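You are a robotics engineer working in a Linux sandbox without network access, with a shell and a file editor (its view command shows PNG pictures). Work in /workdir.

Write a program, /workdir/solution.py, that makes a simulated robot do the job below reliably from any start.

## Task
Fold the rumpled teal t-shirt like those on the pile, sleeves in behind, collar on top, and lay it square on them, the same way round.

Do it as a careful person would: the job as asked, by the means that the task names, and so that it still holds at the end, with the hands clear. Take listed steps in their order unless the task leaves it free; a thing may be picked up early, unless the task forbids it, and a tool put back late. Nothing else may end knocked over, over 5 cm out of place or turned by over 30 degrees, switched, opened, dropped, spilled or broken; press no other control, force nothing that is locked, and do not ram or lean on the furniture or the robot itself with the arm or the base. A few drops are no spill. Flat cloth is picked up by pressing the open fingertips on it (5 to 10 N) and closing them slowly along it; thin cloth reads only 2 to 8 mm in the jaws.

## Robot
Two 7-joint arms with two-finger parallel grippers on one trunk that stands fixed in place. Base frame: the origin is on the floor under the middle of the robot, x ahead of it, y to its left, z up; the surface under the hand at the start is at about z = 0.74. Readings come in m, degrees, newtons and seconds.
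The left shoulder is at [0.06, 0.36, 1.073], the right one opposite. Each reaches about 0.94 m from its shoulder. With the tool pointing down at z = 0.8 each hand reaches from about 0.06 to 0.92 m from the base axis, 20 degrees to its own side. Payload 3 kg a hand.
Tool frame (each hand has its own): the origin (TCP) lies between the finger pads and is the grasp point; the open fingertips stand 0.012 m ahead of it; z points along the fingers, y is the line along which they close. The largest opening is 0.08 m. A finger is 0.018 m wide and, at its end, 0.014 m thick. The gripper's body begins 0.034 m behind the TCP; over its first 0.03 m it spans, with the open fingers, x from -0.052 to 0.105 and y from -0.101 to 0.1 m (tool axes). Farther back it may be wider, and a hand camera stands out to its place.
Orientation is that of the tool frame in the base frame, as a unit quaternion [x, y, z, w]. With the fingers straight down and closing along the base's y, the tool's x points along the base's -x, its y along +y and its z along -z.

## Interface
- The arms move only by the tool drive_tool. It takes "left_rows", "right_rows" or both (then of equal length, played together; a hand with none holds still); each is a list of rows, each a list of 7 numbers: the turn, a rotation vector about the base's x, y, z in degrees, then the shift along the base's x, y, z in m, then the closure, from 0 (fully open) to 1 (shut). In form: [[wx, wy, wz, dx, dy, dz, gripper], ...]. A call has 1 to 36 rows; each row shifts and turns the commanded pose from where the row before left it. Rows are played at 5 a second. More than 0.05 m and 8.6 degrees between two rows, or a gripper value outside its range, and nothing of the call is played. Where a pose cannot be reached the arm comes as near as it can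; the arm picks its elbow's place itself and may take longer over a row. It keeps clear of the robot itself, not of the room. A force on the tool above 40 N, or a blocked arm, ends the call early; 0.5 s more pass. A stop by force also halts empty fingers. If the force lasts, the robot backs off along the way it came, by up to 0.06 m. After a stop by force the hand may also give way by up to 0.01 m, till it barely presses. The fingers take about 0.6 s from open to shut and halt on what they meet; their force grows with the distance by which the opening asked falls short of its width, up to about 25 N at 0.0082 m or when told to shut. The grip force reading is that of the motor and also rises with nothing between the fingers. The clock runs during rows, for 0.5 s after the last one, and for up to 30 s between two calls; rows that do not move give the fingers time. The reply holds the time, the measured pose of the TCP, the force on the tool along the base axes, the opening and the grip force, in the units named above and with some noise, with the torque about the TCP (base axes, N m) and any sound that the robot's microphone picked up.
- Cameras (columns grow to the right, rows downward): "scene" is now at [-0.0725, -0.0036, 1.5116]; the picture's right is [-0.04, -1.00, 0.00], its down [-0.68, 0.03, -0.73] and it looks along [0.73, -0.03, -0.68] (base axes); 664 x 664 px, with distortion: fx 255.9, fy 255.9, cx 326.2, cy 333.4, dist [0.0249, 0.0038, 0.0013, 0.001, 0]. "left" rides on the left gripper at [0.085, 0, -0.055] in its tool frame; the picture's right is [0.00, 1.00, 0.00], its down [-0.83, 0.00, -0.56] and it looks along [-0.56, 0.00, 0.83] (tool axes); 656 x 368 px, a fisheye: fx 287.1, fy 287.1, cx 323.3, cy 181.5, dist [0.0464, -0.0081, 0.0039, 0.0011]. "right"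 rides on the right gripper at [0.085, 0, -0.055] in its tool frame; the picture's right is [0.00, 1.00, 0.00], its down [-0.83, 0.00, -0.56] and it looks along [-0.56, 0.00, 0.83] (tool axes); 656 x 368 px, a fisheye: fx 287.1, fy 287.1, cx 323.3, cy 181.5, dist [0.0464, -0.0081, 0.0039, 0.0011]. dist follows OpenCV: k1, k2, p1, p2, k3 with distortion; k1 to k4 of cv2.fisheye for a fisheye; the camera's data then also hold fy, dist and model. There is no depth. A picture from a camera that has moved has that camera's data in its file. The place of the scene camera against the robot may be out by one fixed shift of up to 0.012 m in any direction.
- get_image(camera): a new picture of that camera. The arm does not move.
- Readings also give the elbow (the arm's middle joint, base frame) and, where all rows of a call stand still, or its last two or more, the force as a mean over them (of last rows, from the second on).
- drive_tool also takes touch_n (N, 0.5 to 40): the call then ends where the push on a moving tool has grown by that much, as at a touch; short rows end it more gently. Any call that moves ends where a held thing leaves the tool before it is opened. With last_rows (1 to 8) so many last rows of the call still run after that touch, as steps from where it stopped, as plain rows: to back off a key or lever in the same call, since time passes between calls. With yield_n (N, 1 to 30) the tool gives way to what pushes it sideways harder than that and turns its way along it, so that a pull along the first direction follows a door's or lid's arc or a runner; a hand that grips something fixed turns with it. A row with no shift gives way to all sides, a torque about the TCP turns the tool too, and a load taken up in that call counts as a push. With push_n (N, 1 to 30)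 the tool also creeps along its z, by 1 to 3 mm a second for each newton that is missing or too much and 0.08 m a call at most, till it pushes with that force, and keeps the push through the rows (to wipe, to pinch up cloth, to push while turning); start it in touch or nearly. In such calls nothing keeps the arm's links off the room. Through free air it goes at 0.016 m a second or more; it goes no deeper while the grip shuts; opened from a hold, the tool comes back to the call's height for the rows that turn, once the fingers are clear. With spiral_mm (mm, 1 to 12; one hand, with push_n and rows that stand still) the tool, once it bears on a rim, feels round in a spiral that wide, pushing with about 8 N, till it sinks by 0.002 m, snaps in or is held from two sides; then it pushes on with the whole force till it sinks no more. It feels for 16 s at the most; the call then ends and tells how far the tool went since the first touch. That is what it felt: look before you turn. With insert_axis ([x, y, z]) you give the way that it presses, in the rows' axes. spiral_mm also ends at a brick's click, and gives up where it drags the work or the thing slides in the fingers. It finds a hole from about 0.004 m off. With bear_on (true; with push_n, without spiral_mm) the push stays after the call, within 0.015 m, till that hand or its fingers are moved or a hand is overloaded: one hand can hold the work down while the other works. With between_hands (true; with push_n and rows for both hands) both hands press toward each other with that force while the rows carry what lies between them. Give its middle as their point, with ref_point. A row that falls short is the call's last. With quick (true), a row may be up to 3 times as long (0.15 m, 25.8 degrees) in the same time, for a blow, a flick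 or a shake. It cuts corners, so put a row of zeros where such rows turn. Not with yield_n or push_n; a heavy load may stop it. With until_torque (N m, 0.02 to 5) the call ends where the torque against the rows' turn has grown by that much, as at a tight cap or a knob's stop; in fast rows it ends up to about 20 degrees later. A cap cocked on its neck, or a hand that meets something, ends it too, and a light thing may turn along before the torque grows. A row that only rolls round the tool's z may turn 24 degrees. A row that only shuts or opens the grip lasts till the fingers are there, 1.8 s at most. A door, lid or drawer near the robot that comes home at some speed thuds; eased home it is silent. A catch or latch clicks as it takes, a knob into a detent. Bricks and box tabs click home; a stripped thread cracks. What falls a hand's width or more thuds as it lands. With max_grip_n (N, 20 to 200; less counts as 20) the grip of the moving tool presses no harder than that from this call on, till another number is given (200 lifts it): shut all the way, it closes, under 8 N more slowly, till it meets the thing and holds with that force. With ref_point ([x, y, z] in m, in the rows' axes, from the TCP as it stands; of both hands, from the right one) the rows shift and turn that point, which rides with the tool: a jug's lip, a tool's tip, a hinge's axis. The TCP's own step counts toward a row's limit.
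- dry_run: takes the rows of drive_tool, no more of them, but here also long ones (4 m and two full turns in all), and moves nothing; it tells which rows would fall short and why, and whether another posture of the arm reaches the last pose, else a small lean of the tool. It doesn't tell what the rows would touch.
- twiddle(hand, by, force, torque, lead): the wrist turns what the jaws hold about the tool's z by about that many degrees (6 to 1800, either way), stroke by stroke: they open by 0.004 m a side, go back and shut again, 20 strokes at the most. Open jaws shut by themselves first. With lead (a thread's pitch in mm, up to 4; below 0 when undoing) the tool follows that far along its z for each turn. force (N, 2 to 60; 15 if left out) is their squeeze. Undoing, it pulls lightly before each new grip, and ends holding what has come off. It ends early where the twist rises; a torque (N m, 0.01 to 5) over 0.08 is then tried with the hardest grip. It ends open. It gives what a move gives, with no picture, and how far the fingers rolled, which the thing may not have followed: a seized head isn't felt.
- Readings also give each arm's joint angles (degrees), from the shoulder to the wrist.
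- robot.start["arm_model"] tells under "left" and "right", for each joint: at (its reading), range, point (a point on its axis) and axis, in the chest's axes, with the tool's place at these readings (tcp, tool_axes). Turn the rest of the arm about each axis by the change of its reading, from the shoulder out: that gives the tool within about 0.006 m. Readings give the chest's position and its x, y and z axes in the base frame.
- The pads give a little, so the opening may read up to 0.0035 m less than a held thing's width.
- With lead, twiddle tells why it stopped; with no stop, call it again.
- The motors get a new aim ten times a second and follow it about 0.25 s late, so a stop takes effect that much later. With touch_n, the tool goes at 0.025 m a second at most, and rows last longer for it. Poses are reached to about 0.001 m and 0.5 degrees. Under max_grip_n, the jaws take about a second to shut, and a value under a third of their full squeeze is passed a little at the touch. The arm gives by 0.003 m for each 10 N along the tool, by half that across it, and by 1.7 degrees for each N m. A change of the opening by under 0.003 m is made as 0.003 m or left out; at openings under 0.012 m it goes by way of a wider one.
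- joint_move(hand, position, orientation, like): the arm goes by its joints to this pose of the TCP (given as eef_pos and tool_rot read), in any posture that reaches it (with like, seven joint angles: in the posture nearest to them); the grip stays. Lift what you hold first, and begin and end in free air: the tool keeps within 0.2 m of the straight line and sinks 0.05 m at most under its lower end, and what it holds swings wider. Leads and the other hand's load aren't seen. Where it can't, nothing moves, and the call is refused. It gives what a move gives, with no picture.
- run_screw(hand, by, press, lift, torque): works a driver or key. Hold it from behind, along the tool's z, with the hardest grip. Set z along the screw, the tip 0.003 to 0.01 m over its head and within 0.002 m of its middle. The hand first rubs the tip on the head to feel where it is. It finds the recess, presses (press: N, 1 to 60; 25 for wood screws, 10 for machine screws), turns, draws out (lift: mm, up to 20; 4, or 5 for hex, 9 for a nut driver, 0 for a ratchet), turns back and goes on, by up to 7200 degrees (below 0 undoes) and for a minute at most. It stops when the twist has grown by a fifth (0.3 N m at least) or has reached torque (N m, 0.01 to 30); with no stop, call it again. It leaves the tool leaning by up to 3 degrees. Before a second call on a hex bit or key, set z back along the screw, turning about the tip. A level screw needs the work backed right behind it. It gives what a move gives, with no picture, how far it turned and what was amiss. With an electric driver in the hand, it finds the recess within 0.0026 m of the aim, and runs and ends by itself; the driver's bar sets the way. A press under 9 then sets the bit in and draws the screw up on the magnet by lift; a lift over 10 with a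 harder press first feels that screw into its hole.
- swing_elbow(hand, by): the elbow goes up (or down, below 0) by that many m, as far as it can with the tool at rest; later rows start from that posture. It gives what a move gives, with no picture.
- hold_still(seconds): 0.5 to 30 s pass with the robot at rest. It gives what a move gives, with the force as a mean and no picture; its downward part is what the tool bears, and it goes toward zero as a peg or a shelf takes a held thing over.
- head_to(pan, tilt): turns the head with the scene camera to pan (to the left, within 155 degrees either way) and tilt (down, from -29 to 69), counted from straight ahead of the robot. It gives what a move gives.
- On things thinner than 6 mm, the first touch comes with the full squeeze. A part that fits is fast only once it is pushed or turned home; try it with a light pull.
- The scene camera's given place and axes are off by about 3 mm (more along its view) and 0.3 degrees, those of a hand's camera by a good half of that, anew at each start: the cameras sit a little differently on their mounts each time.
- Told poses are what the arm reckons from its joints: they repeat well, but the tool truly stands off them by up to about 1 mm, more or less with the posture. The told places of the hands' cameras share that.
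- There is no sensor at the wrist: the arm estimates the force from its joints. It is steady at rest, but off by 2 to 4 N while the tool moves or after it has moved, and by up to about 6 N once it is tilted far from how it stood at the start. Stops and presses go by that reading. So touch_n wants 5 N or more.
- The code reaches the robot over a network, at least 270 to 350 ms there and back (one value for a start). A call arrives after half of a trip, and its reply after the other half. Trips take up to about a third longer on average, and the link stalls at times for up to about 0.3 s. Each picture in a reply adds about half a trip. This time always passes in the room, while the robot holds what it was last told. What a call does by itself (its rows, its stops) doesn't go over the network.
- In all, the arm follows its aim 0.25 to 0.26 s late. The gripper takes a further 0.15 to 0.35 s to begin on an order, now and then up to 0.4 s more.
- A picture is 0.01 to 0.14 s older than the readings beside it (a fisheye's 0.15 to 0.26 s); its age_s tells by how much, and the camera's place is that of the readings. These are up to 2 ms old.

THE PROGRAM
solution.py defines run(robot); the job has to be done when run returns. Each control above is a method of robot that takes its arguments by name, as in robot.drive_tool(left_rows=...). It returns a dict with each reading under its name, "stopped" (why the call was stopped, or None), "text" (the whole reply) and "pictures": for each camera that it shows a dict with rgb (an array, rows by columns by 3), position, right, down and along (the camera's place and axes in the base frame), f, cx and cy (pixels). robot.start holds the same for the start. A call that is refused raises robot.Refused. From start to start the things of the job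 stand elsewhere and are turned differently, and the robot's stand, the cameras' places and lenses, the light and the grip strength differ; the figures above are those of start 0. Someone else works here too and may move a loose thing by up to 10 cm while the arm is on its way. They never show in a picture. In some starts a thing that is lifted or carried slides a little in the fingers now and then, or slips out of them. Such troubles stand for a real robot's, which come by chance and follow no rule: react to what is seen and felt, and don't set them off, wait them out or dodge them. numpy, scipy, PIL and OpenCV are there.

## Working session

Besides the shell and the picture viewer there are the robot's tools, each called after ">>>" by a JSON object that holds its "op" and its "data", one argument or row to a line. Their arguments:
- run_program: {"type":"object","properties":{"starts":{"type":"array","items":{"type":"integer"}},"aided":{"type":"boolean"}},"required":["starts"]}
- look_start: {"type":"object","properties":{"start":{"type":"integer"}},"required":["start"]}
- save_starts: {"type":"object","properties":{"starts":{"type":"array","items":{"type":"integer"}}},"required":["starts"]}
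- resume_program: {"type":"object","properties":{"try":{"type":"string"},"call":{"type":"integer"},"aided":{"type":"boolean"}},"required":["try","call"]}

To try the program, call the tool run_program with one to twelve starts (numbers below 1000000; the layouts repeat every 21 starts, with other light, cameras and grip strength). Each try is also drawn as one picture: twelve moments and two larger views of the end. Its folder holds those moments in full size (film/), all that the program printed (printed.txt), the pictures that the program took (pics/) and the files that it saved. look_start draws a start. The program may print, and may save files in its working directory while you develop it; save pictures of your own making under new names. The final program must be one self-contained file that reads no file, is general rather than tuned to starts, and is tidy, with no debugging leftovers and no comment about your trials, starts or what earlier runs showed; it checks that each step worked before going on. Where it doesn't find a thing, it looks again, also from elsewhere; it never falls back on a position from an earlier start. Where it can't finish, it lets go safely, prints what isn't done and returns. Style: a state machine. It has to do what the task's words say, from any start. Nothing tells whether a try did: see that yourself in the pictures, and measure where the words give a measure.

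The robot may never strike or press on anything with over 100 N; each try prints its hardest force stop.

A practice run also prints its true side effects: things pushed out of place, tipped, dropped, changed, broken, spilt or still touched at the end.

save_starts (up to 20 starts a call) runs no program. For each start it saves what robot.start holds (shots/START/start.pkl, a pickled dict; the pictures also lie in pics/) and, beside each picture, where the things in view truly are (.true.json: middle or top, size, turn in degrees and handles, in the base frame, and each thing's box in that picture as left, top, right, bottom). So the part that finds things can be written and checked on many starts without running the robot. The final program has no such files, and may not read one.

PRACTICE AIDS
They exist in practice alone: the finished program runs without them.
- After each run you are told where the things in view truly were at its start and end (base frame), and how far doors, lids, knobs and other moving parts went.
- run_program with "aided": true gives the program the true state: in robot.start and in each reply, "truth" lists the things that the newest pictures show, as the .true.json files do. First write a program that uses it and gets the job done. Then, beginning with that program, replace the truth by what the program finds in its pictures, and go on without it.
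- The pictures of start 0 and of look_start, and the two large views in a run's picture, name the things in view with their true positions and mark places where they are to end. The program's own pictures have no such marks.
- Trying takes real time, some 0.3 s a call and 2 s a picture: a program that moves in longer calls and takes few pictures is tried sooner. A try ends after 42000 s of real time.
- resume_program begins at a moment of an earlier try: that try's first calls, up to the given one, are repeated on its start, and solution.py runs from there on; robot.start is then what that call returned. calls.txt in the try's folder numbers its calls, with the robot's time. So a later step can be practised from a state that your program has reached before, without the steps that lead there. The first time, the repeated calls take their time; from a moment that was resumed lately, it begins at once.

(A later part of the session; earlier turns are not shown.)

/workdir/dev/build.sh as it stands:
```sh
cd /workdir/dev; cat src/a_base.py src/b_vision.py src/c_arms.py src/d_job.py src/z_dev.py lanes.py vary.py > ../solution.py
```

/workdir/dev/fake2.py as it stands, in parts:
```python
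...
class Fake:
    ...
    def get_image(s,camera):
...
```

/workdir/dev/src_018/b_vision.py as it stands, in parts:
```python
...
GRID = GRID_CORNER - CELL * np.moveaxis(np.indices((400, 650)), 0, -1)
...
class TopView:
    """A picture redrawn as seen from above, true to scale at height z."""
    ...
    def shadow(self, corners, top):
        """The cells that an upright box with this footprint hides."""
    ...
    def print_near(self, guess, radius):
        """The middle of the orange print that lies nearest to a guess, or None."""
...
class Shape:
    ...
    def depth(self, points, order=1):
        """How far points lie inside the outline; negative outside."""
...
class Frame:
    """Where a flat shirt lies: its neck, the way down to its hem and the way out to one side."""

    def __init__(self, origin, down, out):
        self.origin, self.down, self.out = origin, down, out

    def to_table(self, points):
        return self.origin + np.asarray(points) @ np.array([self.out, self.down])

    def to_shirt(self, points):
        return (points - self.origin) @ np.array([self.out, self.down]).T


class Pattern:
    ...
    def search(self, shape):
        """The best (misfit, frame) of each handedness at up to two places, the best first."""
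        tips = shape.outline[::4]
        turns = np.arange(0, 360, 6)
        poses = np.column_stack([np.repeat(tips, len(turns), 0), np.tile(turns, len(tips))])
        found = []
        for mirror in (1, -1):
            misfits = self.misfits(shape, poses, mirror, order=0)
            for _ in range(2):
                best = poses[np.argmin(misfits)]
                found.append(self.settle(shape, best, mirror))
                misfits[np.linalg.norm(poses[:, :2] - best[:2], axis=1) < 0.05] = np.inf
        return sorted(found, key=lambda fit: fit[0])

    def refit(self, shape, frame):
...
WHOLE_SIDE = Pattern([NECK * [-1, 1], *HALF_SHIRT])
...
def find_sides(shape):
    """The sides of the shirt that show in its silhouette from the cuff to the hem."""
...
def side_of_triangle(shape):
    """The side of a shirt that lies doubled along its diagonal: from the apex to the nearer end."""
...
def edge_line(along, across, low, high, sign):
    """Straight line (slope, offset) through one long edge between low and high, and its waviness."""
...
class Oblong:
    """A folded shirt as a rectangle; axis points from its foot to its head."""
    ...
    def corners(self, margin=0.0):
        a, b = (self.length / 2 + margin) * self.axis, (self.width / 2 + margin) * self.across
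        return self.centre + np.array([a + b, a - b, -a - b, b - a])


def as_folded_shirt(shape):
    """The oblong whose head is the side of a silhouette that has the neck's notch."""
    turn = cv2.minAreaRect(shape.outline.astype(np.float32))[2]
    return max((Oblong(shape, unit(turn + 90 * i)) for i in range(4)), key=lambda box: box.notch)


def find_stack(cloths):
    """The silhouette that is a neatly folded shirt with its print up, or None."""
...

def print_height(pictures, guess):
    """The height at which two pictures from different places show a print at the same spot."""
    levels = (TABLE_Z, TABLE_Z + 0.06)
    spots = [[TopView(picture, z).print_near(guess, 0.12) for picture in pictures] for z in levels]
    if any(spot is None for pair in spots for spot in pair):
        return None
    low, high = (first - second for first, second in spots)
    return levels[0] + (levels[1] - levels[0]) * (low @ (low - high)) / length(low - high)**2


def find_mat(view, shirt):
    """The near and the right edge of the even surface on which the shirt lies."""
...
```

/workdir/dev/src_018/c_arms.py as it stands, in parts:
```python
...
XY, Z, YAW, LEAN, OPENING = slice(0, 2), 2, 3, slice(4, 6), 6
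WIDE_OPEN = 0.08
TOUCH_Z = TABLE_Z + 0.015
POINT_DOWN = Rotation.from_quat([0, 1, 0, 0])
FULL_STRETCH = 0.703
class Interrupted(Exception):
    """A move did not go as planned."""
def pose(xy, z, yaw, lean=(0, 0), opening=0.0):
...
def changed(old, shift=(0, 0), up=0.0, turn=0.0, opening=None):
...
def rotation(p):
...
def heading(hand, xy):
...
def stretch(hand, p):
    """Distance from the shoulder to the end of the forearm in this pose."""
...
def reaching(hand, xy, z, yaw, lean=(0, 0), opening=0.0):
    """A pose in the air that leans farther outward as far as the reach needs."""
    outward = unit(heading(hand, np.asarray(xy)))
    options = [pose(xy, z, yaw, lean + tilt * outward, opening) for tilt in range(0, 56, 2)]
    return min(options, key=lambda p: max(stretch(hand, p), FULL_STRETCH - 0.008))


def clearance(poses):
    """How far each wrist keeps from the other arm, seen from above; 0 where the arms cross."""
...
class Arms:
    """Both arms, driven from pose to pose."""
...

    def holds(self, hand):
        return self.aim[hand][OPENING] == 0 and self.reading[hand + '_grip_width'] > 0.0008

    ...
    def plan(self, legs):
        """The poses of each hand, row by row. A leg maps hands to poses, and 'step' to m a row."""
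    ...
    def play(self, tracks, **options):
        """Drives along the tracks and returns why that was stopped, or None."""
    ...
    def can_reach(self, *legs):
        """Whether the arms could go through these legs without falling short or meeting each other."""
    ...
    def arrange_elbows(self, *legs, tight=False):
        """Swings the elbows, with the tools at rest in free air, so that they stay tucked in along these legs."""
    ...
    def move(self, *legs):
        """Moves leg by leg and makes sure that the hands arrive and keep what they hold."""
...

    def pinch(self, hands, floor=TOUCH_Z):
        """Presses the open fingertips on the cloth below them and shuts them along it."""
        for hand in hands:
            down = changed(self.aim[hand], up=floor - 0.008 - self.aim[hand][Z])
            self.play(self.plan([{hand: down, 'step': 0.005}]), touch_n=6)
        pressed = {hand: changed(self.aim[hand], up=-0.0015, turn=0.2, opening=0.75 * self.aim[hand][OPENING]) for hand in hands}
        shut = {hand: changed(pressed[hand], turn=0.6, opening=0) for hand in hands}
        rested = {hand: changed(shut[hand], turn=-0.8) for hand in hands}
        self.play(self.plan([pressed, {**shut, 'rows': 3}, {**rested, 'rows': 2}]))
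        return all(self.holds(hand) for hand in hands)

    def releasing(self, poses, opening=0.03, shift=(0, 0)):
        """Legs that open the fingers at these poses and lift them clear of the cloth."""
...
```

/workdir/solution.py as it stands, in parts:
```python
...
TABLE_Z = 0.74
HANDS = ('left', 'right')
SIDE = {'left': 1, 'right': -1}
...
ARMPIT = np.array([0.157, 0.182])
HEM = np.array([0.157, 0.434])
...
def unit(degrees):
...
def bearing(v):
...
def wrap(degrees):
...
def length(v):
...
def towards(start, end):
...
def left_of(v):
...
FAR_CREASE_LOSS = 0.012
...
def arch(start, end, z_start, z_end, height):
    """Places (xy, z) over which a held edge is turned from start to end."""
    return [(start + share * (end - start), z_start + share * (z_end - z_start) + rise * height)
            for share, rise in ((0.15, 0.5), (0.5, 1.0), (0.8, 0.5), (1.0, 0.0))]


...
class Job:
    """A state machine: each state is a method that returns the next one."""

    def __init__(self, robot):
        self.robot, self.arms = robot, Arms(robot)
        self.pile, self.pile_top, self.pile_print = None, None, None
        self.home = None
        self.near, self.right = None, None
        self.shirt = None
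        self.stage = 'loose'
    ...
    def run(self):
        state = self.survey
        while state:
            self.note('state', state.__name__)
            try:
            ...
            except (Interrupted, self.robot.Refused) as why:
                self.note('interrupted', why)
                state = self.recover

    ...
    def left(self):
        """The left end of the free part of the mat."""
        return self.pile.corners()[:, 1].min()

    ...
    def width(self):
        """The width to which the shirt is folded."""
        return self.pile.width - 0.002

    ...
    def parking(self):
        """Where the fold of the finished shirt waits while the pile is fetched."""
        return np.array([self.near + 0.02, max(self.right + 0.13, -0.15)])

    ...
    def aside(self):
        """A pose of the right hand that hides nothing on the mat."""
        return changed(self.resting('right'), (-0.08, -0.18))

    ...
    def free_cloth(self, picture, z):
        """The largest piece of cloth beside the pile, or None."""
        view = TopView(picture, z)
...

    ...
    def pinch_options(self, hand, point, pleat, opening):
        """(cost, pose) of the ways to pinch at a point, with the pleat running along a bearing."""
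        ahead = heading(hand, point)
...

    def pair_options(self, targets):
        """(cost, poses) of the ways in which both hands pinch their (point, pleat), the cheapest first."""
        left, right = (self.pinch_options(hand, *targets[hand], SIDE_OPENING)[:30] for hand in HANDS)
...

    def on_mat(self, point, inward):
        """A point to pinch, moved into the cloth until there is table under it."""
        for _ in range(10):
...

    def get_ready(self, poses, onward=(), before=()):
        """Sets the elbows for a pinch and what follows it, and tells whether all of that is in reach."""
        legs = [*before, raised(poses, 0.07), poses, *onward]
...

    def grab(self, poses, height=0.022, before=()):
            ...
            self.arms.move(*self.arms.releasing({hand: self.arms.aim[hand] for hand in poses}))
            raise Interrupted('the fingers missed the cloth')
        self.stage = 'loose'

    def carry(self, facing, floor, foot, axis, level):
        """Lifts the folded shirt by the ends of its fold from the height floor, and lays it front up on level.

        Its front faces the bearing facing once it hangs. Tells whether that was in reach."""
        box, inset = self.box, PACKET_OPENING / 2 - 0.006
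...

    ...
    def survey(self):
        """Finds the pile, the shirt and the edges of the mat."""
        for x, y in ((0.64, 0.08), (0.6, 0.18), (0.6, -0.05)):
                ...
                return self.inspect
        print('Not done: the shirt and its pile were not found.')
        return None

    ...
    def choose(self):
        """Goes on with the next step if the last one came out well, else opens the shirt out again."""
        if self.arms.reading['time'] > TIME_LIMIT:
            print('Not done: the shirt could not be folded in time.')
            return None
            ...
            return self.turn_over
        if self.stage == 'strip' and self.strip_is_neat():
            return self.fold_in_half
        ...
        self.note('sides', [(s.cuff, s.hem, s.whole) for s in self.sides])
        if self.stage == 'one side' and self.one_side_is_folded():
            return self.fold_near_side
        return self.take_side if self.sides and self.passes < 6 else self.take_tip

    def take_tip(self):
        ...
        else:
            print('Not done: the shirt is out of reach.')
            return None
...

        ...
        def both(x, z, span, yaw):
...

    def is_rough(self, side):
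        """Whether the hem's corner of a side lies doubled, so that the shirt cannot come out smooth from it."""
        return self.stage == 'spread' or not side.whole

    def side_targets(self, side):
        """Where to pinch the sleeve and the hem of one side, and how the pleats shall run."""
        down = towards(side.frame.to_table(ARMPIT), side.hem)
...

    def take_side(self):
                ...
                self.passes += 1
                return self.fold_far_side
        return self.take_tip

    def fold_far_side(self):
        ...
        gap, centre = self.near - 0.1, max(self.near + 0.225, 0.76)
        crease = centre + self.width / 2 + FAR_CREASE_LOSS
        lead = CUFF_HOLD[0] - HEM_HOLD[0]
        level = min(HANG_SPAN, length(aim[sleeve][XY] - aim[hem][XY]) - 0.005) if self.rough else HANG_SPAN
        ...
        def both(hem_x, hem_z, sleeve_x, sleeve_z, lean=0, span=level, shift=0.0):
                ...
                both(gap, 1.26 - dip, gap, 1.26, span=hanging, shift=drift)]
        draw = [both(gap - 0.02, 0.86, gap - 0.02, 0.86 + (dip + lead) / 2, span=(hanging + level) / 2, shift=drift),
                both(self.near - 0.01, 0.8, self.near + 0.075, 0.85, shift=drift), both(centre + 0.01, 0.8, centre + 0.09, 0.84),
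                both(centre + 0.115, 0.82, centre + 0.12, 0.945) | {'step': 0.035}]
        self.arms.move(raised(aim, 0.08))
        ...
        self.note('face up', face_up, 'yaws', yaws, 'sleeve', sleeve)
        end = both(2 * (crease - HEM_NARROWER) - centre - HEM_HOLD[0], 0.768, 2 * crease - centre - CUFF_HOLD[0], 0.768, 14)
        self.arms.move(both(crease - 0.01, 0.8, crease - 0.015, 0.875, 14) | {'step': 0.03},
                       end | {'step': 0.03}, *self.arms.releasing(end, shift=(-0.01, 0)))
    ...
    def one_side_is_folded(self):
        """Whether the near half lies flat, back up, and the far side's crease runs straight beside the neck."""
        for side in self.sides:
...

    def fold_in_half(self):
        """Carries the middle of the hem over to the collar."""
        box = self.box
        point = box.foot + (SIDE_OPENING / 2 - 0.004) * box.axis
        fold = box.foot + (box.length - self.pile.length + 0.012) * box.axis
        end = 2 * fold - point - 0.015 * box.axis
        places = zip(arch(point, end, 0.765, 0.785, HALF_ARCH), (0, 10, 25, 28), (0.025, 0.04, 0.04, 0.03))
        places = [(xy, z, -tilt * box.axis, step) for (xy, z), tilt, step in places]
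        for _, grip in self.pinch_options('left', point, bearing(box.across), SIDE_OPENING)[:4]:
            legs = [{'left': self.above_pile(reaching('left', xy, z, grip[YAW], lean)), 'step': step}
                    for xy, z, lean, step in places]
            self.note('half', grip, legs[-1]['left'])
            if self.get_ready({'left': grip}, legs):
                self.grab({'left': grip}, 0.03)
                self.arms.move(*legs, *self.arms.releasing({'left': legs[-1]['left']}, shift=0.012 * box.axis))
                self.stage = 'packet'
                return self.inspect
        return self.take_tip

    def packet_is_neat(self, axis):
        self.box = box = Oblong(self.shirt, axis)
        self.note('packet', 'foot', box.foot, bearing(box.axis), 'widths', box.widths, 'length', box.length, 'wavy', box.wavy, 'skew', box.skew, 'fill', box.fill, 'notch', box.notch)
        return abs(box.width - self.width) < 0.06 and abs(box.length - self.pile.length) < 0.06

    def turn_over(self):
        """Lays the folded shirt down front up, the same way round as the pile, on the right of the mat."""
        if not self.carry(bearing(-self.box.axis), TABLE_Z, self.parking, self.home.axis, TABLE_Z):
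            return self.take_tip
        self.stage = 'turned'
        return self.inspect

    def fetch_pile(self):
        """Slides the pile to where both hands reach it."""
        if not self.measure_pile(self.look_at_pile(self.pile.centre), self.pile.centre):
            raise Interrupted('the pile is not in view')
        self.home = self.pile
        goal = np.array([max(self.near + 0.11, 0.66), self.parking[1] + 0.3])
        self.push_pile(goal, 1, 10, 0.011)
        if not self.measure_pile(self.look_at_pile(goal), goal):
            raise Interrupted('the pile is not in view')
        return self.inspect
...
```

```bash
cd /workdir/dev; python3 - <<'E'
import re
def sub(path, old, new, count=1):
    s=open(path).read(); assert s.count(old)>=1, (path, old); 
    if count==1: assert s.count(old)==1, ('many', old)
    open(path,'w').write(s.replace(old,new))
B='src/b_vision.py'; C='src/c_arms.py'; D='src/d_job.py'
sub(B,'at up to two places','at several places')
sub(B,"            for _ in range(2):\n                best = poses","            for _ in range(6):\n                best = poses")
sub(B,'''        return self.centre + np.array([a + b, a - b, -a - b, b - a])
''','''        return self.centre + np.array([a + b, a - b, -a - b, b - a])

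    def local(self, points):
        """Points as (along, across) from the middle."""
        return (points - self.centre) @ np.array([self.axis, self.across]).T

    def overhang(self, points):
        """How far points lie beyond the edges; negative inside."""
        return (np.abs(self.local(points)) - np.array([self.length, self.widths.max()]) / 2).max(-1)
''')
sub(C,'''    """A pose in the air that leans farther outward as far as the reach needs."""
    outward = unit(heading(hand, np.asarray(xy)))
''','''    """A pose that leans farther outward as far as the reach needs. Open fingertips stay level with each other."""
    outward = unit(heading(hand, np.asarray(xy)))
    if opening:
        outward = unit(yaw) * np.sign(unit(yaw) @ outward)
''')
sub(C,'''    def pinch(self, hands, floor=TOUCH_Z):
        """Presses the open fingertips on the cloth below them and shuts them along it."""
''','''    def pinch(self, hands, floor=TOUCH_Z, least=THINNEST):
        """Presses the open fingertips on the cloth below them, shuts them along it and tells if they hold enough."""
''')
sub(C,'''        pressed = {hand: changed(self.aim[hand], up=-0.0015, turn=0.2, opening=0.75 * self.aim[hand][OPENING]) for hand in hands}
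''','''        pressed = {hand: changed(self.aim[hand], up=-0.0015, turn=0.2, opening=0.75 * self.aim[hand][OPENING])
                   for hand in hands}
''')
sub(C,"        return all(self.holds(hand) for hand in hands)\n","        return all(self.holds(hand, least) for hand in hands)\n")
sub(C,'''    def holds(self, hand):
        return self.aim[hand][OPENING] == 0 and self.reading[hand + '_grip_width'] > 0.0008''','''    def holds(self, hand, least=THINNEST):
        return self.aim[hand][OPENING] == 0 and self.reading[hand + '_grip_width'] > least''')
sub(C,"WIDE_OPEN = 0.08\n","WIDE_OPEN = 0.08\nTHINNEST = 0.0008\n")
E
cat > src/d_job.py <<'E'
# ---------------------------------------------------------------- the job

CUFF_HOLD = np.array([0.233, 0.122])
HEM_HOLD = np.array([0.142, 0.420])
LONG_HOLD = 0.42
HANG_SPAN = 0.295
ROUGH_SLOPE = 40
ROUGH_DRIFT = 0.06
ROUGH_INSET = 0.014
PINCH_TILTS = (0, 10, 19, -14, -27)
TIP_OPENING = 0.04
SIDE_OPENING = 0.035
HEM_OPENING = 0.035
PACKET_OPENING = 0.06
PACKET_THICKNESS = 0.005

# How far a crease forms short of the middle of the way that the held edge travels.
SLEEVE_CREASE_LOSS = {'left': 0.002, 'right': 0.014}
HEM_CREASE_LOSS = 0.012
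NEAR_CREASE_LOSS = 0.019
HALF_CREASE_LOSS = 0.03

# A folded shirt grows a little as it hangs, and its hem has to stay hidden behind the front.
WIDTH_GROWTH = 0.009
LENGTH_GROWTH = 0.022
HEM_NARROWER = 0.008
FOLD_SPRING = 0.02

HALF_ARCH = 0.15
PACKET_LEAN = 8
PACKET_DRAG = 0.005
PILE_SLIP = 0.26
PILE_HOME = 0.025
PATIENCE = 600
TIME_LIMIT = 1000
MOST_SETBACKS = 12


def arch(start, end, z_start, z_end, height):
    """Places (xy, z) over which a held edge is turned from start to end."""
    return [(start + share * (end - start), z_start + share * (z_end - z_start) + rise * height)
            for share, rise in ((0.15, 0.5), (0.5, 1.0), (0.8, 0.5), (1.0, 0.0))]


def raised(poses, height):
    return {hand: changed(p, up=height) for hand, p in poses.items()}


def on_fold(middle, z, facing, span, ahead=0, opening=0.0):
    """Both hands on an edge that runs across the bearing it faces. They lean toward each other, the nearer more."""
    poses = {}
    for hand in HANDS:
        outward = SIDE[hand] * left_of(unit(facing))
        lean = ahead * unit(facing) - (20 - 10 * outward[0]) * outward
        poses[hand] = reaching(hand, middle + span / 2 * outward, z, facing - 90 * SIDE[hand], lean, opening)
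    return poses


class Job:
    """A state machine: each state is a method that returns the next one."""

    def __init__(self, robot):
        self.robot, self.arms = robot, Arms(robot)
        self.near = self.right = None
        self.home = self.pile = self.pile_top = self.pile_print = None
        self.pushed = False
        self.shirt = self.box = self.side = self.crease = None
        self.sides = []
        self.stage = 'loose'
        self.lead = self.span = self.sleeve_hand = self.rough = self.collar_way = None
        self.drawn = False
        self.trailed = self.passes = self.misses = self.lays = self.returns = self.setbacks = 0
        self.lay_error = np.zeros(2)
        self.ending, self.undone = False, []

    def run(self):
        state = self.survey
        while state:
            self.note('state', state.__name__)
            try:
                state = state()
            except (Interrupted, self.robot.Refused) as why:
                print(f'Setback: {why}')
                self.note('interrupted', why)
                state = self.recover
        print('Not done: ' + '; '.join(self.undone) + '.' if self.undone else 'The shirt lies folded on the pile.')

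    def note(self, *words):
        pass

    # ---- places

    @property
    def left(self):
        """The left end of the free part of the mat."""
        return self.pile.corners()[:, 1].min()

    @property
    def middle(self):
        return (self.left + self.right) / 2

    @property
    def width(self):
        """The width to which the shirt is folded."""
        return self.home.width - WIDTH_GROWTH

    @property
    def parking(self):
        """Where the fold of the finished shirt waits while the pile is fetched."""
        return np.array([self.near + 0.02, max(self.right + 0.13, -0.15)])

    @property
    def dock(self):
        """Where both hands reach the pile."""
        return np.array([max(self.near + 0.1, 0.665), max(self.parking[1] + 0.3, 0.18)])

    def resting(self, hand):
        y = self.home.centre[1] - 0.155 if hand == 'left' else -0.34
        return pose((self.near - 0.02, y), 1.0, -SIDE[hand] * 50, opening=WIDE_OPEN)

    def aside(self):
        """A pose of the right hand that hides nothing on the mat."""
        return changed(self.resting('right'), (-0.08, -0.18))

    def looking(self, y):
        return pose((self.near + 0.11, y), 1.1, 0, (-8, 0), WIDE_OPEN)

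    def on_mat(self, point, inward):
        """A point to pinch, moved into the cloth until there is table under it."""
        for _ in range(10):
            if point[0] > self.near - 0.004 and point[1] > self.right + 0.004:
                break
            point = point + 0.005 * inward
        return point

    def clear_of_pile(self, p):
        body = p[:3] + rotation(p).apply([[x, y, -0.034] for x, y in ((0.105, 0), (0, 0.1), (0, -0.1))])
        return not ((self.pile.overhang(body[:, XY]) < 0.003) & (body[:, Z] < self.pile_top + 0.006)).any()

    def above_pile(self, p):
        while not self.clear_of_pile(p):
            p = changed(p, up=0.004)
        return p

    # ---- looking

    def picture(self, camera):
        return self.robot.get_image(camera=camera)['pictures'][camera]

    def free_cloth(self, picture, z):
        """The largest piece of cloth beside the pile, or None."""
        view = TopView(picture, z)
        top = self.pile_top + 0.02 * (self.stage == 'laid')
        free = ~view.shadow(self.pile.corners(0.012), top) & (GRID[..., 1] > self.right - 0.03)
        return next(iter(view.cloths(free)), None)

    def look_at_pile(self, centre):
        look = {'left': pose(centre - [0.01, 0.03], 1.05, 0, (-8, 0), WIDE_OPEN)}
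        self.arms.arrange_elbows(look)
        self.arms.move(look | ({'right': self.resting('right')} if self.home else {}), {})
        return self.picture('left')

    def take_pile(self, box, picture):
        self.pile = box
        self.pile_print = TopView(picture, self.pile_top - 0.01).print_near(box.centre, 0.1)
        if not self.pushed:
            self.home = box
        self.note('pile', box.centre, bearing(box.axis), box.widths, box.length, 'print', self.pile_print, self.pile_top)

    def locate_pile(self, place):
        """Measures the pile anew, looking from where it should be and then from above itself."""
        for _ in range(3):
            picture = self.look_at_pile(place)
            view = TopView(picture, self.pile_top + (0.004 if self.stage == 'laid' else -0.018))
            boxes = [Oblong(cloth, self.pile.axis) for cloth in view.cloths() if 0.025 < cloth.area < 0.06]
            box = max((box for box in boxes if box.fill > 0.8), key=lambda box: box.centre[1], default=None)
            if box and length(box.centre - place) < 0.07:
                self.take_pile(box, picture)
                return
            place = box.centre if box else (place + self.dock) / 2
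        raise Interrupted('the pile is not in view')

    def within(self, *misses):
        """Whether each (miss, limit) holds. The limits widen once there is no time for another attempt."""
        slack = 2 if self.arms.reading['time'] > PATIENCE else 1
        return all(np.abs(miss).max() < slack * limit for miss, limit in misses)

    def one_side_is_folded(self):
        """Whether the near half lies flat, back up, and the far side's crease runs straight beside the neck."""
        for side in self.sides:
            if side.frame.out[0] > -0.8 or self.shirt.shows_print:
                continue
            misfit, frame = WHOLE_SIDE.refit(self.shirt, side.frame)
            out, down = frame.to_shirt(self.shirt.points).T
            line, wavy = edge_line(down, out, 0.05, 0.39, -1)
            at_collar, at_hem = -np.polyval(line, [0.05, 0.39]) - self.width / 2
            self.note('one side', 'misfit', misfit, 'crease', at_collar, at_hem, 'wavy', wavy, 'hem', frame.to_shirt(side.hem), 'cuff', frame.to_shirt(side.cuff), 'origin', frame.origin, bearing(frame.down))
            if self.within((misfit, 0.008), (at_collar, 0.022), (at_hem, 0.045), (wavy, 0.02),
                           (frame.to_shirt(side.hem)[1] - HEM[1], 0.028)):
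                ends = frame.to_table([[np.polyval(line, v), v] for v in (0.0, HEM[1])])
                along = towards(*ends)
                self.side = side
                self.crease = Frame(ends[0], along, left_of(along) * np.sign(left_of(along) @ frame.out))
                return True
        return False

    def measure_shirt(self, axis):
        self.box = box = Oblong(self.shirt, axis)
        self.note('box', 'foot', box.foot, bearing(box.axis), 'widths', box.widths, 'length', box.length, 'wavy', box.wavy, 'skew', box.skew, 'fill', box.fill, 'notch', box.notch)
        return box

    def strip_is_neat(self):
        box = self.measure_shirt(np.array([0, self.collar_way]))
        return self.within((box.widths - self.width, 0.028), (box.length - HEM[1], 0.03), (box.wavy, 0.016))

    def packet_is_neat(self):
        box = self.measure_shirt(self.box.axis)
        return self.within((box.widths - self.width, 0.035), (box.length + LENGTH_GROWTH - self.home.length, 0.028),
                           (box.wavy, 0.018))

    def front_is_neat(self):
        """Whether the shirt is of the pile's size, with straight edges and its print in the middle."""
        box = self.measure_shirt(self.home.axis)
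        mark = self.shirt.view.print_near(box.centre, 0.06)
        self.note('mark', None if mark is None else box.local(mark))
        return mark is not None and self.within(
            (box.widths - self.home.widths, 0.025), (box.length - self.home.length, 0.024), (box.wavy, 0.015),
            (box.skew, 8), (box.local(mark)[1], 0.02))

    # ---- handling

    def pinch_options(self, hand, point, pleat, opening, tilts=PINCH_TILTS):
        """(cost, pose) of the ways to pinch at a point, with the pleat running along a bearing."""
        ahead = heading(hand, point)
        options = []
        for yaw in wrap(pleat) + np.arange(-390, 391, 15):
            if -190 < SIDE[hand] * (yaw - ahead) < 100:
                for tilt in tilts:
                    p = pose(point, TOUCH_Z, yaw, tilt * unit(yaw), opening)
                    if stretch(hand, p) < FULL_STRETCH and self.clear_of_pile(p):
                        askew = abs(wrap(2 * (yaw - pleat))) / 2
                        options.append((askew + 0.25 * abs(yaw - ahead + 40 * SIDE[hand]) + 0.3 * abs(tilt), p))
        return sorted(options, key=lambda option: option[0])

    def pair_options(self, targets):
        """(cost, poses) of the ways in which both hands pinch their (point, pleat), the cheapest first."""
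        left, right = (self.pinch_options(hand, *targets[hand], SIDE_OPENING)[:30] for hand in HANDS)
        options = []
        for left_cost, left_pose in left:
            for right_cost, right_pose in right:
                poses = {'left': left_pose, 'right': right_pose}
                gap = clearance(poses)
                if gap > 0.14:
                    options.append((left_cost + right_cost + 600 * max(0, 0.22 - gap), poses))
        return sorted(options, key=lambda option: option[0])

    def side_targets(self, side):
        """Where to pinch the sleeve and the hem of one side, and how the pleats shall run."""
        down = towards(side.frame.to_table(ARMPIT), side.hem)
        corners = ((side.cuff, 0.018, -side.frame.out),
                   (side.hem, ROUGH_INSET if self.is_rough(side) else 0.02, self.shirt.inward(side.hem)))
        return [(self.on_mat(corner + inset * inward, inward), bearing(down)) for corner, inset, inward in corners]

    def is_rough(self, side):
        """Whether the hem's corner of a side lies doubled, so that the shirt cannot come out smooth from it."""
        return self.stage == 'spread' or not side.whole

    def get_ready(self, poses, onward=(), before=()):
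        """Sets the elbows for a pinch and what follows it, and tells whether all of that is in reach."""
        legs = [*before, raised(poses, 0.07), poses, *onward]
        self.arms.arrange_elbows(*legs)
        return self.arms.can_reach(*legs)

    def approach(self, poses, onward):
        """The legs that bring both hands safely before a pinch and what follows it; None if out of reach."""
        for before in ([], [{hand: self.resting(hand) for hand in HANDS}]):
            if self.get_ready(poses, onward, before):
                return before
        return None

    def grab(self, poses, height=0.022, before=(), least=THINNEST):
        """Brings the hands over the poses and pinches there. From then on the shirt counts as loose."""
        self.arms.move(*before, raised(poses, height + 0.05), raised(poses, height))
        if not self.arms.pinch(list(poses), min(p[Z] for p in poses.values()), least):
            self.misses += 1
            self.arms.move(*self.arms.releasing({hand: self.arms.aim[hand] for hand in poses}))
            raise Interrupted('the fingers missed the cloth')
        self.stage, self.misses = 'loose', 0

    def carry(self, facing, floor, foot, axis, level, stage):
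        """Lifts the folded shirt by the ends of its fold from the height floor, and lays it front up on level.

        Its front faces the bearing facing once it hangs. Tells whether that was in reach."""
        box, opening = self.box, min(PACKET_OPENING + 0.01 * self.misses, WIDE_OPEN)
        inset = opening / 2 - 0.006
        hold, end = box.foot + inset * box.axis, foot + (inset + FOLD_SPRING) * axis
        span, drop = max(box.widths[0] - 0.036, 0.125), box.length - 0.015
        goal = facing + wrap(bearing(axis) - facing)
        high = max(floor, level) + drop + 0.025
        over = hold + 0.06 * box.axis
        grip = on_fold(hold, floor + 0.015, facing, span, opening=opening)
        lift = [on_fold(hold, floor + 0.045, facing, span) | {'step': 0.015},
                on_fold(over, high, facing, span) | {'step': 0.035}]
        turn = [on_fold(over, high, step, span)
                for step in np.linspace(facing, goal, int(abs(goal - facing) / 25) + 2)[1:]]
        turn += [on_fold(end + (drop + PACKET_DRAG) * axis, level + drop + 0.025, goal, span, PACKET_LEAN)
                 | {'step': 0.03}]
        last = on_fold(end, level + 0.03, goal, span, PACKET_LEAN)
        lay = [{'rows': 2}, on_fold(end + 0.03 * axis, level + 0.04, goal, span, PACKET_LEAN) | {'step': 0.03},
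               last | {'step': 0.015}]
        self.note('carry', grip['left'], grip['right'], turn[-1]['left'], turn[-1]['right'], 'foot', foot)
        before = self.approach(grip, lift + turn + lay)
        if before is None:
            return False
        self.grab(grip, 0.035, before, PACKET_THICKNESS)
        self.stage = stage
        self.arms.move(*lift)
        self.note('lifted')
        self.arms.move(*turn)
        self.note('over')
        self.arms.move(*lay, *self.arms.releasing(last, shift=-0.01 * axis))
        return True

    def push_pile(self, goal):
        """Slides the pile to a place with the open fingers of the left hand against its side, and measures it."""
        pile, side, low = self.pile, np.sign(self.pile.centre[1] - goal[1]), TOUCH_Z + 0.004
        start = pile.centre - PILE_SLIP * pile.local(goal)[0] * pile.axis
        gap, leans = (0.011, [10]) if side > 0 else (0.014, [40, 34, 28])

        def beside(centre, box, gap, z, step):
            xy = centre + side * (pile.width / 2 + gap) * box.across
            yaw = bearing(box.axis) + side * self.home.flare - 90
            return {'left': pose(xy, z, yaw, lean * box.across, WIDE_OPEN), 'step': step}

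        for lean in leans:
            legs = [beside(start, pile, gap + 0.016, 0.86, 0.04), beside(start, pile, gap + 0.016, low, 0.025),
                    beside(start, pile, gap - 0.006, low, 0.006), beside(goal, self.home, gap, low, 0.018),
                    beside(goal, self.home, gap + 0.02, low, 0.01), beside(goal, self.home, gap + 0.02, 0.87, 0.04)]
            if all(stretch('left', leg['left']) < FULL_STRETCH for leg in legs):
                break
        self.note('push', side, lean, start, goal)
        self.arms.move(beside(start, pile, -0.12 if side > 0 else gap + 0.02, 0.89, 0.049)
                       | {'right': self.resting('right')})
        self.arms.arrange_elbows(*legs, tight=side > 0)
        self.pushed, self.pile_print = True, None
        self.arms.move(*legs)
        self.locate_pile(goal)

    def conclude(self, shortfall=None):
        """The state with which the work is wound up."""
        self.ending = True
        if shortfall:
            self.undone.append(shortfall)
        return self.return_pile if self.pushed else self.finish

    # ---- states

    def survey(self):
        """Finds the pile, the shirt and the edges of the mat."""
        for x, y in ((0.64, 0.08), (0.6, 0.18), (0.6, -0.05)):
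            self.arms.move({'left': pose((x, y), 1.1, 0, (-8, 0), WIDE_OPEN),
                            'right': pose((0.5, -0.35), 1.02, 50, opening=WIDE_OPEN)}, {})
            overview = self.picture('left')
            cloths = [cloth for cloth in TopView(overview, TABLE_Z + 0.02).cloths() if cloth.area > 0.02]
            stack = find_stack(cloths)
            if stack is None or len(cloths) < 2:
                continue
            edges = find_mat(TopView(overview, TABLE_Z), next(cloth for cloth in cloths if cloth is not stack))
            if edges is None:
                continue
            self.near, self.right = edges
            self.arms.elbow_limit['left'] = stack.centre[1] - 0.055
            close = self.look_at_pile(stack.centre)
            height = print_height([overview, close], stack.centre)
            if height is None:
                continue
            self.pile_top = height + 0.01
            stack = find_stack([cloth for cloth in TopView(close, self.pile_top - 0.018).cloths()
                                if length(cloth.centre - stack.centre) < 0.15])
            if stack:
                self.take_pile(as_folded_shirt(stack), close)
                self.note('mat', edges)
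                return self.inspect
        return self.conclude('the shirt and its pile were not found')

    def inspect(self):
        """Looks at the shirt from above with the hands out of the way, and checks that the pile is where it was."""
        if self.stage == 'laid':
            return self.check_lay
        if self.pile_print is None:
            self.locate_pile(self.pile.centre)
        z = TABLE_Z + {'strip': 0.008, 'packet': 0.012, 'turned': 0.008}.get(self.stage, 0.005)
        right = self.aside() if self.stage in ('strip', 'packet') else self.resting('right')
        looks = [('left', {'left': self.looking(max(self.middle, 0.0)), 'right': right}),
                 ('right', {'left': self.resting('left'), 'right': self.looking(self.parking[1])})]
        for hand, poses in looks[::-1] if self.stage == 'turned' else looks:
            self.arms.move(poses, {})
            picture = self.picture(hand)
            if hand == 'left' and TopView(picture, self.pile_top - 0.01).print_near(self.pile_print, 0.015) is None:
                self.locate_pile(self.pile.centre)
                continue
            self.shirt = self.free_cloth(picture, z)
            if self.shirt:
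                return self.choose
        raise Interrupted('the shirt is not in view')

    def choose(self):
        """Goes on with the next step if the last one came out well, else opens the shirt out again."""
        if self.arms.reading['time'] > TIME_LIMIT:
            return self.conclude('the shirt could not be folded in time')
        if self.misses > 2:
            self.stage = 'loose'
        self.note('stage', self.stage, 'area', self.shirt.area, 'print', self.shirt.shows_print)
        if self.stage == 'turned' and self.front_is_neat():
            return self.lay_on_pile if abs(self.pile.centre[1] - self.dock[1]) < 0.04 else self.fetch_pile
        if self.pushed:
            self.stage = 'loose'
            return self.return_pile
        if self.stage == 'packet' and self.packet_is_neat():
            return self.turn_over
        if self.stage == 'strip' and self.strip_is_neat():
            return self.fold_in_half
        self.sides = find_sides(self.shirt)
        if not self.sides and self.stage == 'spread':
            self.sides = side_of_triangle(self.shirt)
        self.note('sides', [(s.cuff, s.hem, s.whole) for s in self.sides])
        if self.stage == 'one side' and self.one_side_is_folded():
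            return self.fold_near_side
        return self.take_side if self.sides and self.passes < 7 and self.misses < 3 else self.take_tip

    def take_tip(self):
        """Picks the shirt up by the part that sticks out most, with the right hand if that reaches it."""
        outline = self.shirt.outline
        tips = outline[np.argsort(-np.linalg.norm(outline - self.shirt.centre, axis=1))[::15]]
        for tip in tips[min(self.misses, len(tips) - 1):]:
            inward = self.shirt.inward(tip)
            point = self.on_mat(tip + 0.018 * inward, inward)
            for hand in ('right', 'left'):
                for _, p in self.pinch_options(hand, point, bearing(inward), 0.05)[:2]:
                    before = [{'left': self.resting('left'), 'right': changed(p, up=0.22)}] if hand == 'right' else []
                    if self.get_ready({hand: p}, before=before):
                        self.grab({hand: p}, 0.035, before)
                        self.lead, self.trailed, self.passes = hand, 0, 0
                        self.drawn = hand == 'left' and not self.drawn
                        return self.draw_nearer if self.drawn else self.trail
        return self.conclude('the shirt is out of reach')

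    def draw_nearer(self):
        """Draws the held tip to where the right hand reaches it."""
        aim = self.arms.aim['left']
        end = {'left': reaching('left', np.array([self.near + 0.19, self.middle - 0.13]), 0.775, aim[YAW])}
        self.arms.move({'left': changed(aim, up=0.04)}, raised(end, 0.03), end, *self.arms.releasing(end))
        return self.inspect

E
python3 - <<'E'
old=open('/workdir/dev/src_018/d_job.py').read()
def part(a,b): return old[old.index('    def %s('%a):old.index('    def %s('%b)]
far=part('fold_far_side','one_side_is_folded')
far=far.replace("        crease = centre + self.width / 2 + FAR_CREASE_LOSS\n","        crease = centre + self.width / 2 + SLEEVE_CREASE_LOSS[sleeve]\n        hem_crease = centre + self.width / 2 + HEM_CREASE_LOSS - HEM_NARROWER\n")
far=far.replace("end = both(2 * (crease - HEM_NARROWER) - centre - HEM_HOLD[0],","end = both(2 * hem_crease - centre - HEM_HOLD[0],")
far=far.replace("both(crease - 0.01, 0.8,","both(hem_crease - 0.006, 0.8,")
far=far.replace("shift=drift), both(centre + 0.01, 0.8, centre + 0.09, 0.84),\n","shift=drift),\n                both(centre + 0.01, 0.8, centre + 0.09, 0.84),\n")
new=part('trail','is_rough')+part('take_side','fold_far_side')+far+part('fold_near_side','strip_is_neat')
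new+='''    def fold_in_half(self):
        """Carries both corners of the hem over to the collar, first drawing the strip back to make room."""
        box, facing = self.box, bearing(self.box.axis)
        near_hand = 'left' if self.collar_way > 0 else 'right'
        span, opening = max(box.widths[0] - 0.036, 0.125), HEM_OPENING + 0.008 * self.misses
        hold = box.foot + (opening / 2 - 0.004) * box.axis
        travel = 2 * (box.length - self.home.length + LENGTH_GROWTH - HALF_CREASE_LOSS) - (opening - SIDE_OPENING)
        start = hold - max(travel - 0.11 - abs(hold[1]), 0.01) * box.axis
        grip = on_fold(hold, TOUCH_Z, facing, span, opening=opening)
        places = [(hold, 0.785), (start, 0.795)] + arch(start, start + travel * box.axis, 0.775, 0.79, HALF_ARCH)
        legs = []
        for (xy, z), back, step in zip(places, (0, 0, 0, 10, 20, 20), (0.015, 0.02, 0.025, 0.04, 0.04, 0.03)):
            poses = on_fold(xy, z, facing, span) | {near_hand: on_fold(xy, z, facing, span, -back)[near_hand]}
            legs.append({hand: self.above_pile(p) for hand, p in poses.items()} | {'step': step})
        self.note('half', grip['left'], grip['right'], 'start', start, 'travel', travel, legs[-1]['left'], legs[-1]['right'])
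        before = self.approach(grip, legs)
        if before is None:
            return self.take_tip
        self.grab(grip, 0.03, before)
        self.arms.move(*legs, *self.arms.releasing({hand: legs[-1][hand] for hand in HANDS}, shift=0.01 * box.axis))
        self.stage = 'packet'
        return self.inspect

    def turn_over(self):
        """Lays the folded shirt down front up, the same way round as the pile, on the right of the mat."""
        if self.carry(bearing(-self.box.axis), TABLE_Z, self.parking, self.home.axis, TABLE_Z, 'turned'):
            return self.inspect
        return self.take_tip

    def fetch_pile(self):
        """Slides the pile to where both hands reach it."""
        self.locate_pile(self.pile.centre)
        self.push_pile(self.dock)
        if abs(self.pile.centre[1] - self.dock[1]) >= 0.04:
            raise Interrupted('the pile did not follow the hand')
        self.lays, self.returns, self.lay_error = 0, 0, np.zeros(2)
        return self.inspect

    def lay_on_pile(self):
        """Lays the folded shirt on the pile, from the mat or once more from the pile itself."""
        pile = self.pile
        foot = pile.foot + (pile.length - self.box.length) / 2 * pile.axis - self.lay_error
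        floor = self.pile_top - 0.01 if self.stage == 'laid' else TABLE_Z
        self.lays += 1
        if not self.carry(bearing(self.box.axis), floor, foot, pile.axis, self.pile_top, 'laid'):
            self.misses += 1
            raise Interrupted('the pile is out of reach')
        return self.check_lay

    def check_lay(self):
        """Makes sure that the shirt lies neatly on top of the pile and flush with its edges."""
        pile = self.pile
        close = self.look_at_pile(pile.centre)
        self.arms.move({'left': self.looking(pile.centre[1] - 0.2), 'right': self.aside()}, {})
        overview = self.picture('left')
        height = print_height([overview, close], pile.centre)
        self.note('height', height)
        if height is not None and height > self.pile_top - 0.004:
            view = TopView(close, height - 0.004)
            self.shirt = min(view.cloths(), key=lambda cloth: length(cloth.centre - pile.centre))
            neat, overhang = self.front_is_neat(), pile.overhang(self.shirt.outline).max()
            offset = view.print_near(pile.centre, 0.2) - self.pile_print
            flush = overhang < 0.015 and np.abs(offset).max() < 0.025
            self.note('lay', 'neat', neat, 'overhang', overhang, 'print', offset, 'centre', pile.local(self.box.centre), 'ext', pile.local(self.shirt.outline).min(0), pile.local(self.shirt.outline).max(0))
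            if neat and flush:
                return self.conclude()
            if neat and self.lays < 3:
                self.lay_error += 0.7 * (self.box.centre - pile.centre)
                return self.lay_on_pile
            if self.arms.reading['time'] > PATIENCE:
                return self.conclude('the shirt lies on the pile, but not squarely')
        self.shirt = self.free_cloth(overview, TABLE_Z + 0.02)
        return self.clear_pile

    def clear_pile(self):
        """Lifts a shirt that has not come to lie neatly on the pile, so that it is folded anew."""
        grips = [{'left': pose(self.pile.centre, self.pile_top + 0.005, -40, opening=PACKET_OPENING)}]
        if self.shirt:
            point = self.shirt.points[np.argmax(self.shirt.depth(self.shirt.points))]
            hands = HANDS if point[1] > 0 else HANDS[::-1]
            grips[:0] = [{hand: p} for hand in hands for _, p in self.pinch_options(hand, point, 0, 0.05)[:1]]
        (hand, p), = grips[0].items()
        self.grab(grips[0], 0.06, [{other: self.resting(other) for other in HANDS}])
        self.arms.move({hand: reaching(hand, p[XY], 1.2, p[YAW])})
        return self.recover

    def return_pile(self):
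        """Slides the pile back to where it stood."""
        if self.pile_print is None:
            self.locate_pile(self.pile.centre)
        way = self.home.centre - self.pile.centre
        if length(way) > PILE_HOME and abs(way[1]) > 0.5 * abs(way[0]) and self.returns < 3:
            self.returns += 1
            self.push_pile(self.home.centre)
            return self.return_pile
        self.note('returned', way, bearing(self.pile.axis) - bearing(self.home.axis))
        if length(way) > 0.045:
            self.undone.append('the pile is not back in its place')
        self.pushed = False
        return self.finish if self.ending else self.inspect

    def recover(self):
        """Puts down over the mat whatever is held, opens the hands and goes on from a new look."""
        self.setbacks += 1
        if self.setbacks > MOST_SETBACKS + 4:
            self.undone.append('the arms could not be brought to rest')
            return None
        arms = self.arms
        holding = arms.holding()
        if any(arms.aim[hand][0] < self.near + 0.1 or arms.aim[hand][Z] > 0.85 for hand in holding):
            place = np.array([self.near + 0.22, self.parking[1] if self.pushed else self.middle])
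            shift = place - np.mean([arms.aim[hand][XY] for hand in holding], 0)
            places = {hand: arms.aim[hand][XY] + shift for hand in holding}
            for z in (1.0, 0.82):
                arms.play(arms.plan([{hand: reaching(hand, places[hand], z, arms.aim[hand][YAW]) if hand in holding
                                      else self.resting(hand) for hand in HANDS}]))
        low = {hand: arms.aim[hand] for hand in HANDS if arms.aim[hand][Z] < 0.9 or arms.holds(hand)}
        if low:
            arms.play(arms.plan(arms.releasing(low)))
        if self.ending:
            return self.conclude()
        if self.setbacks > MOST_SETBACKS:
            return self.conclude('the shirt is not folded and on the pile after many setbacks')
        return self.inspect if self.pile else self.survey

    def finish(self):
        """Takes the open hands clear of the table."""
        if self.home:
            self.arms.move({hand: self.resting(hand) for hand in HANDS})
        return None


def run(robot):
    Job(robot).run()
'''
open('/workdir/dev/src/d_job.py','a').write(new)
E
sh build.sh; python3 -c "import ast;ast.parse(open('/workdir/solution.py').read())"; grep -n "measure_pile\|FAR_CREASE\|PACKET_RELEASE" src/*.py
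```

```text
(no output)
```

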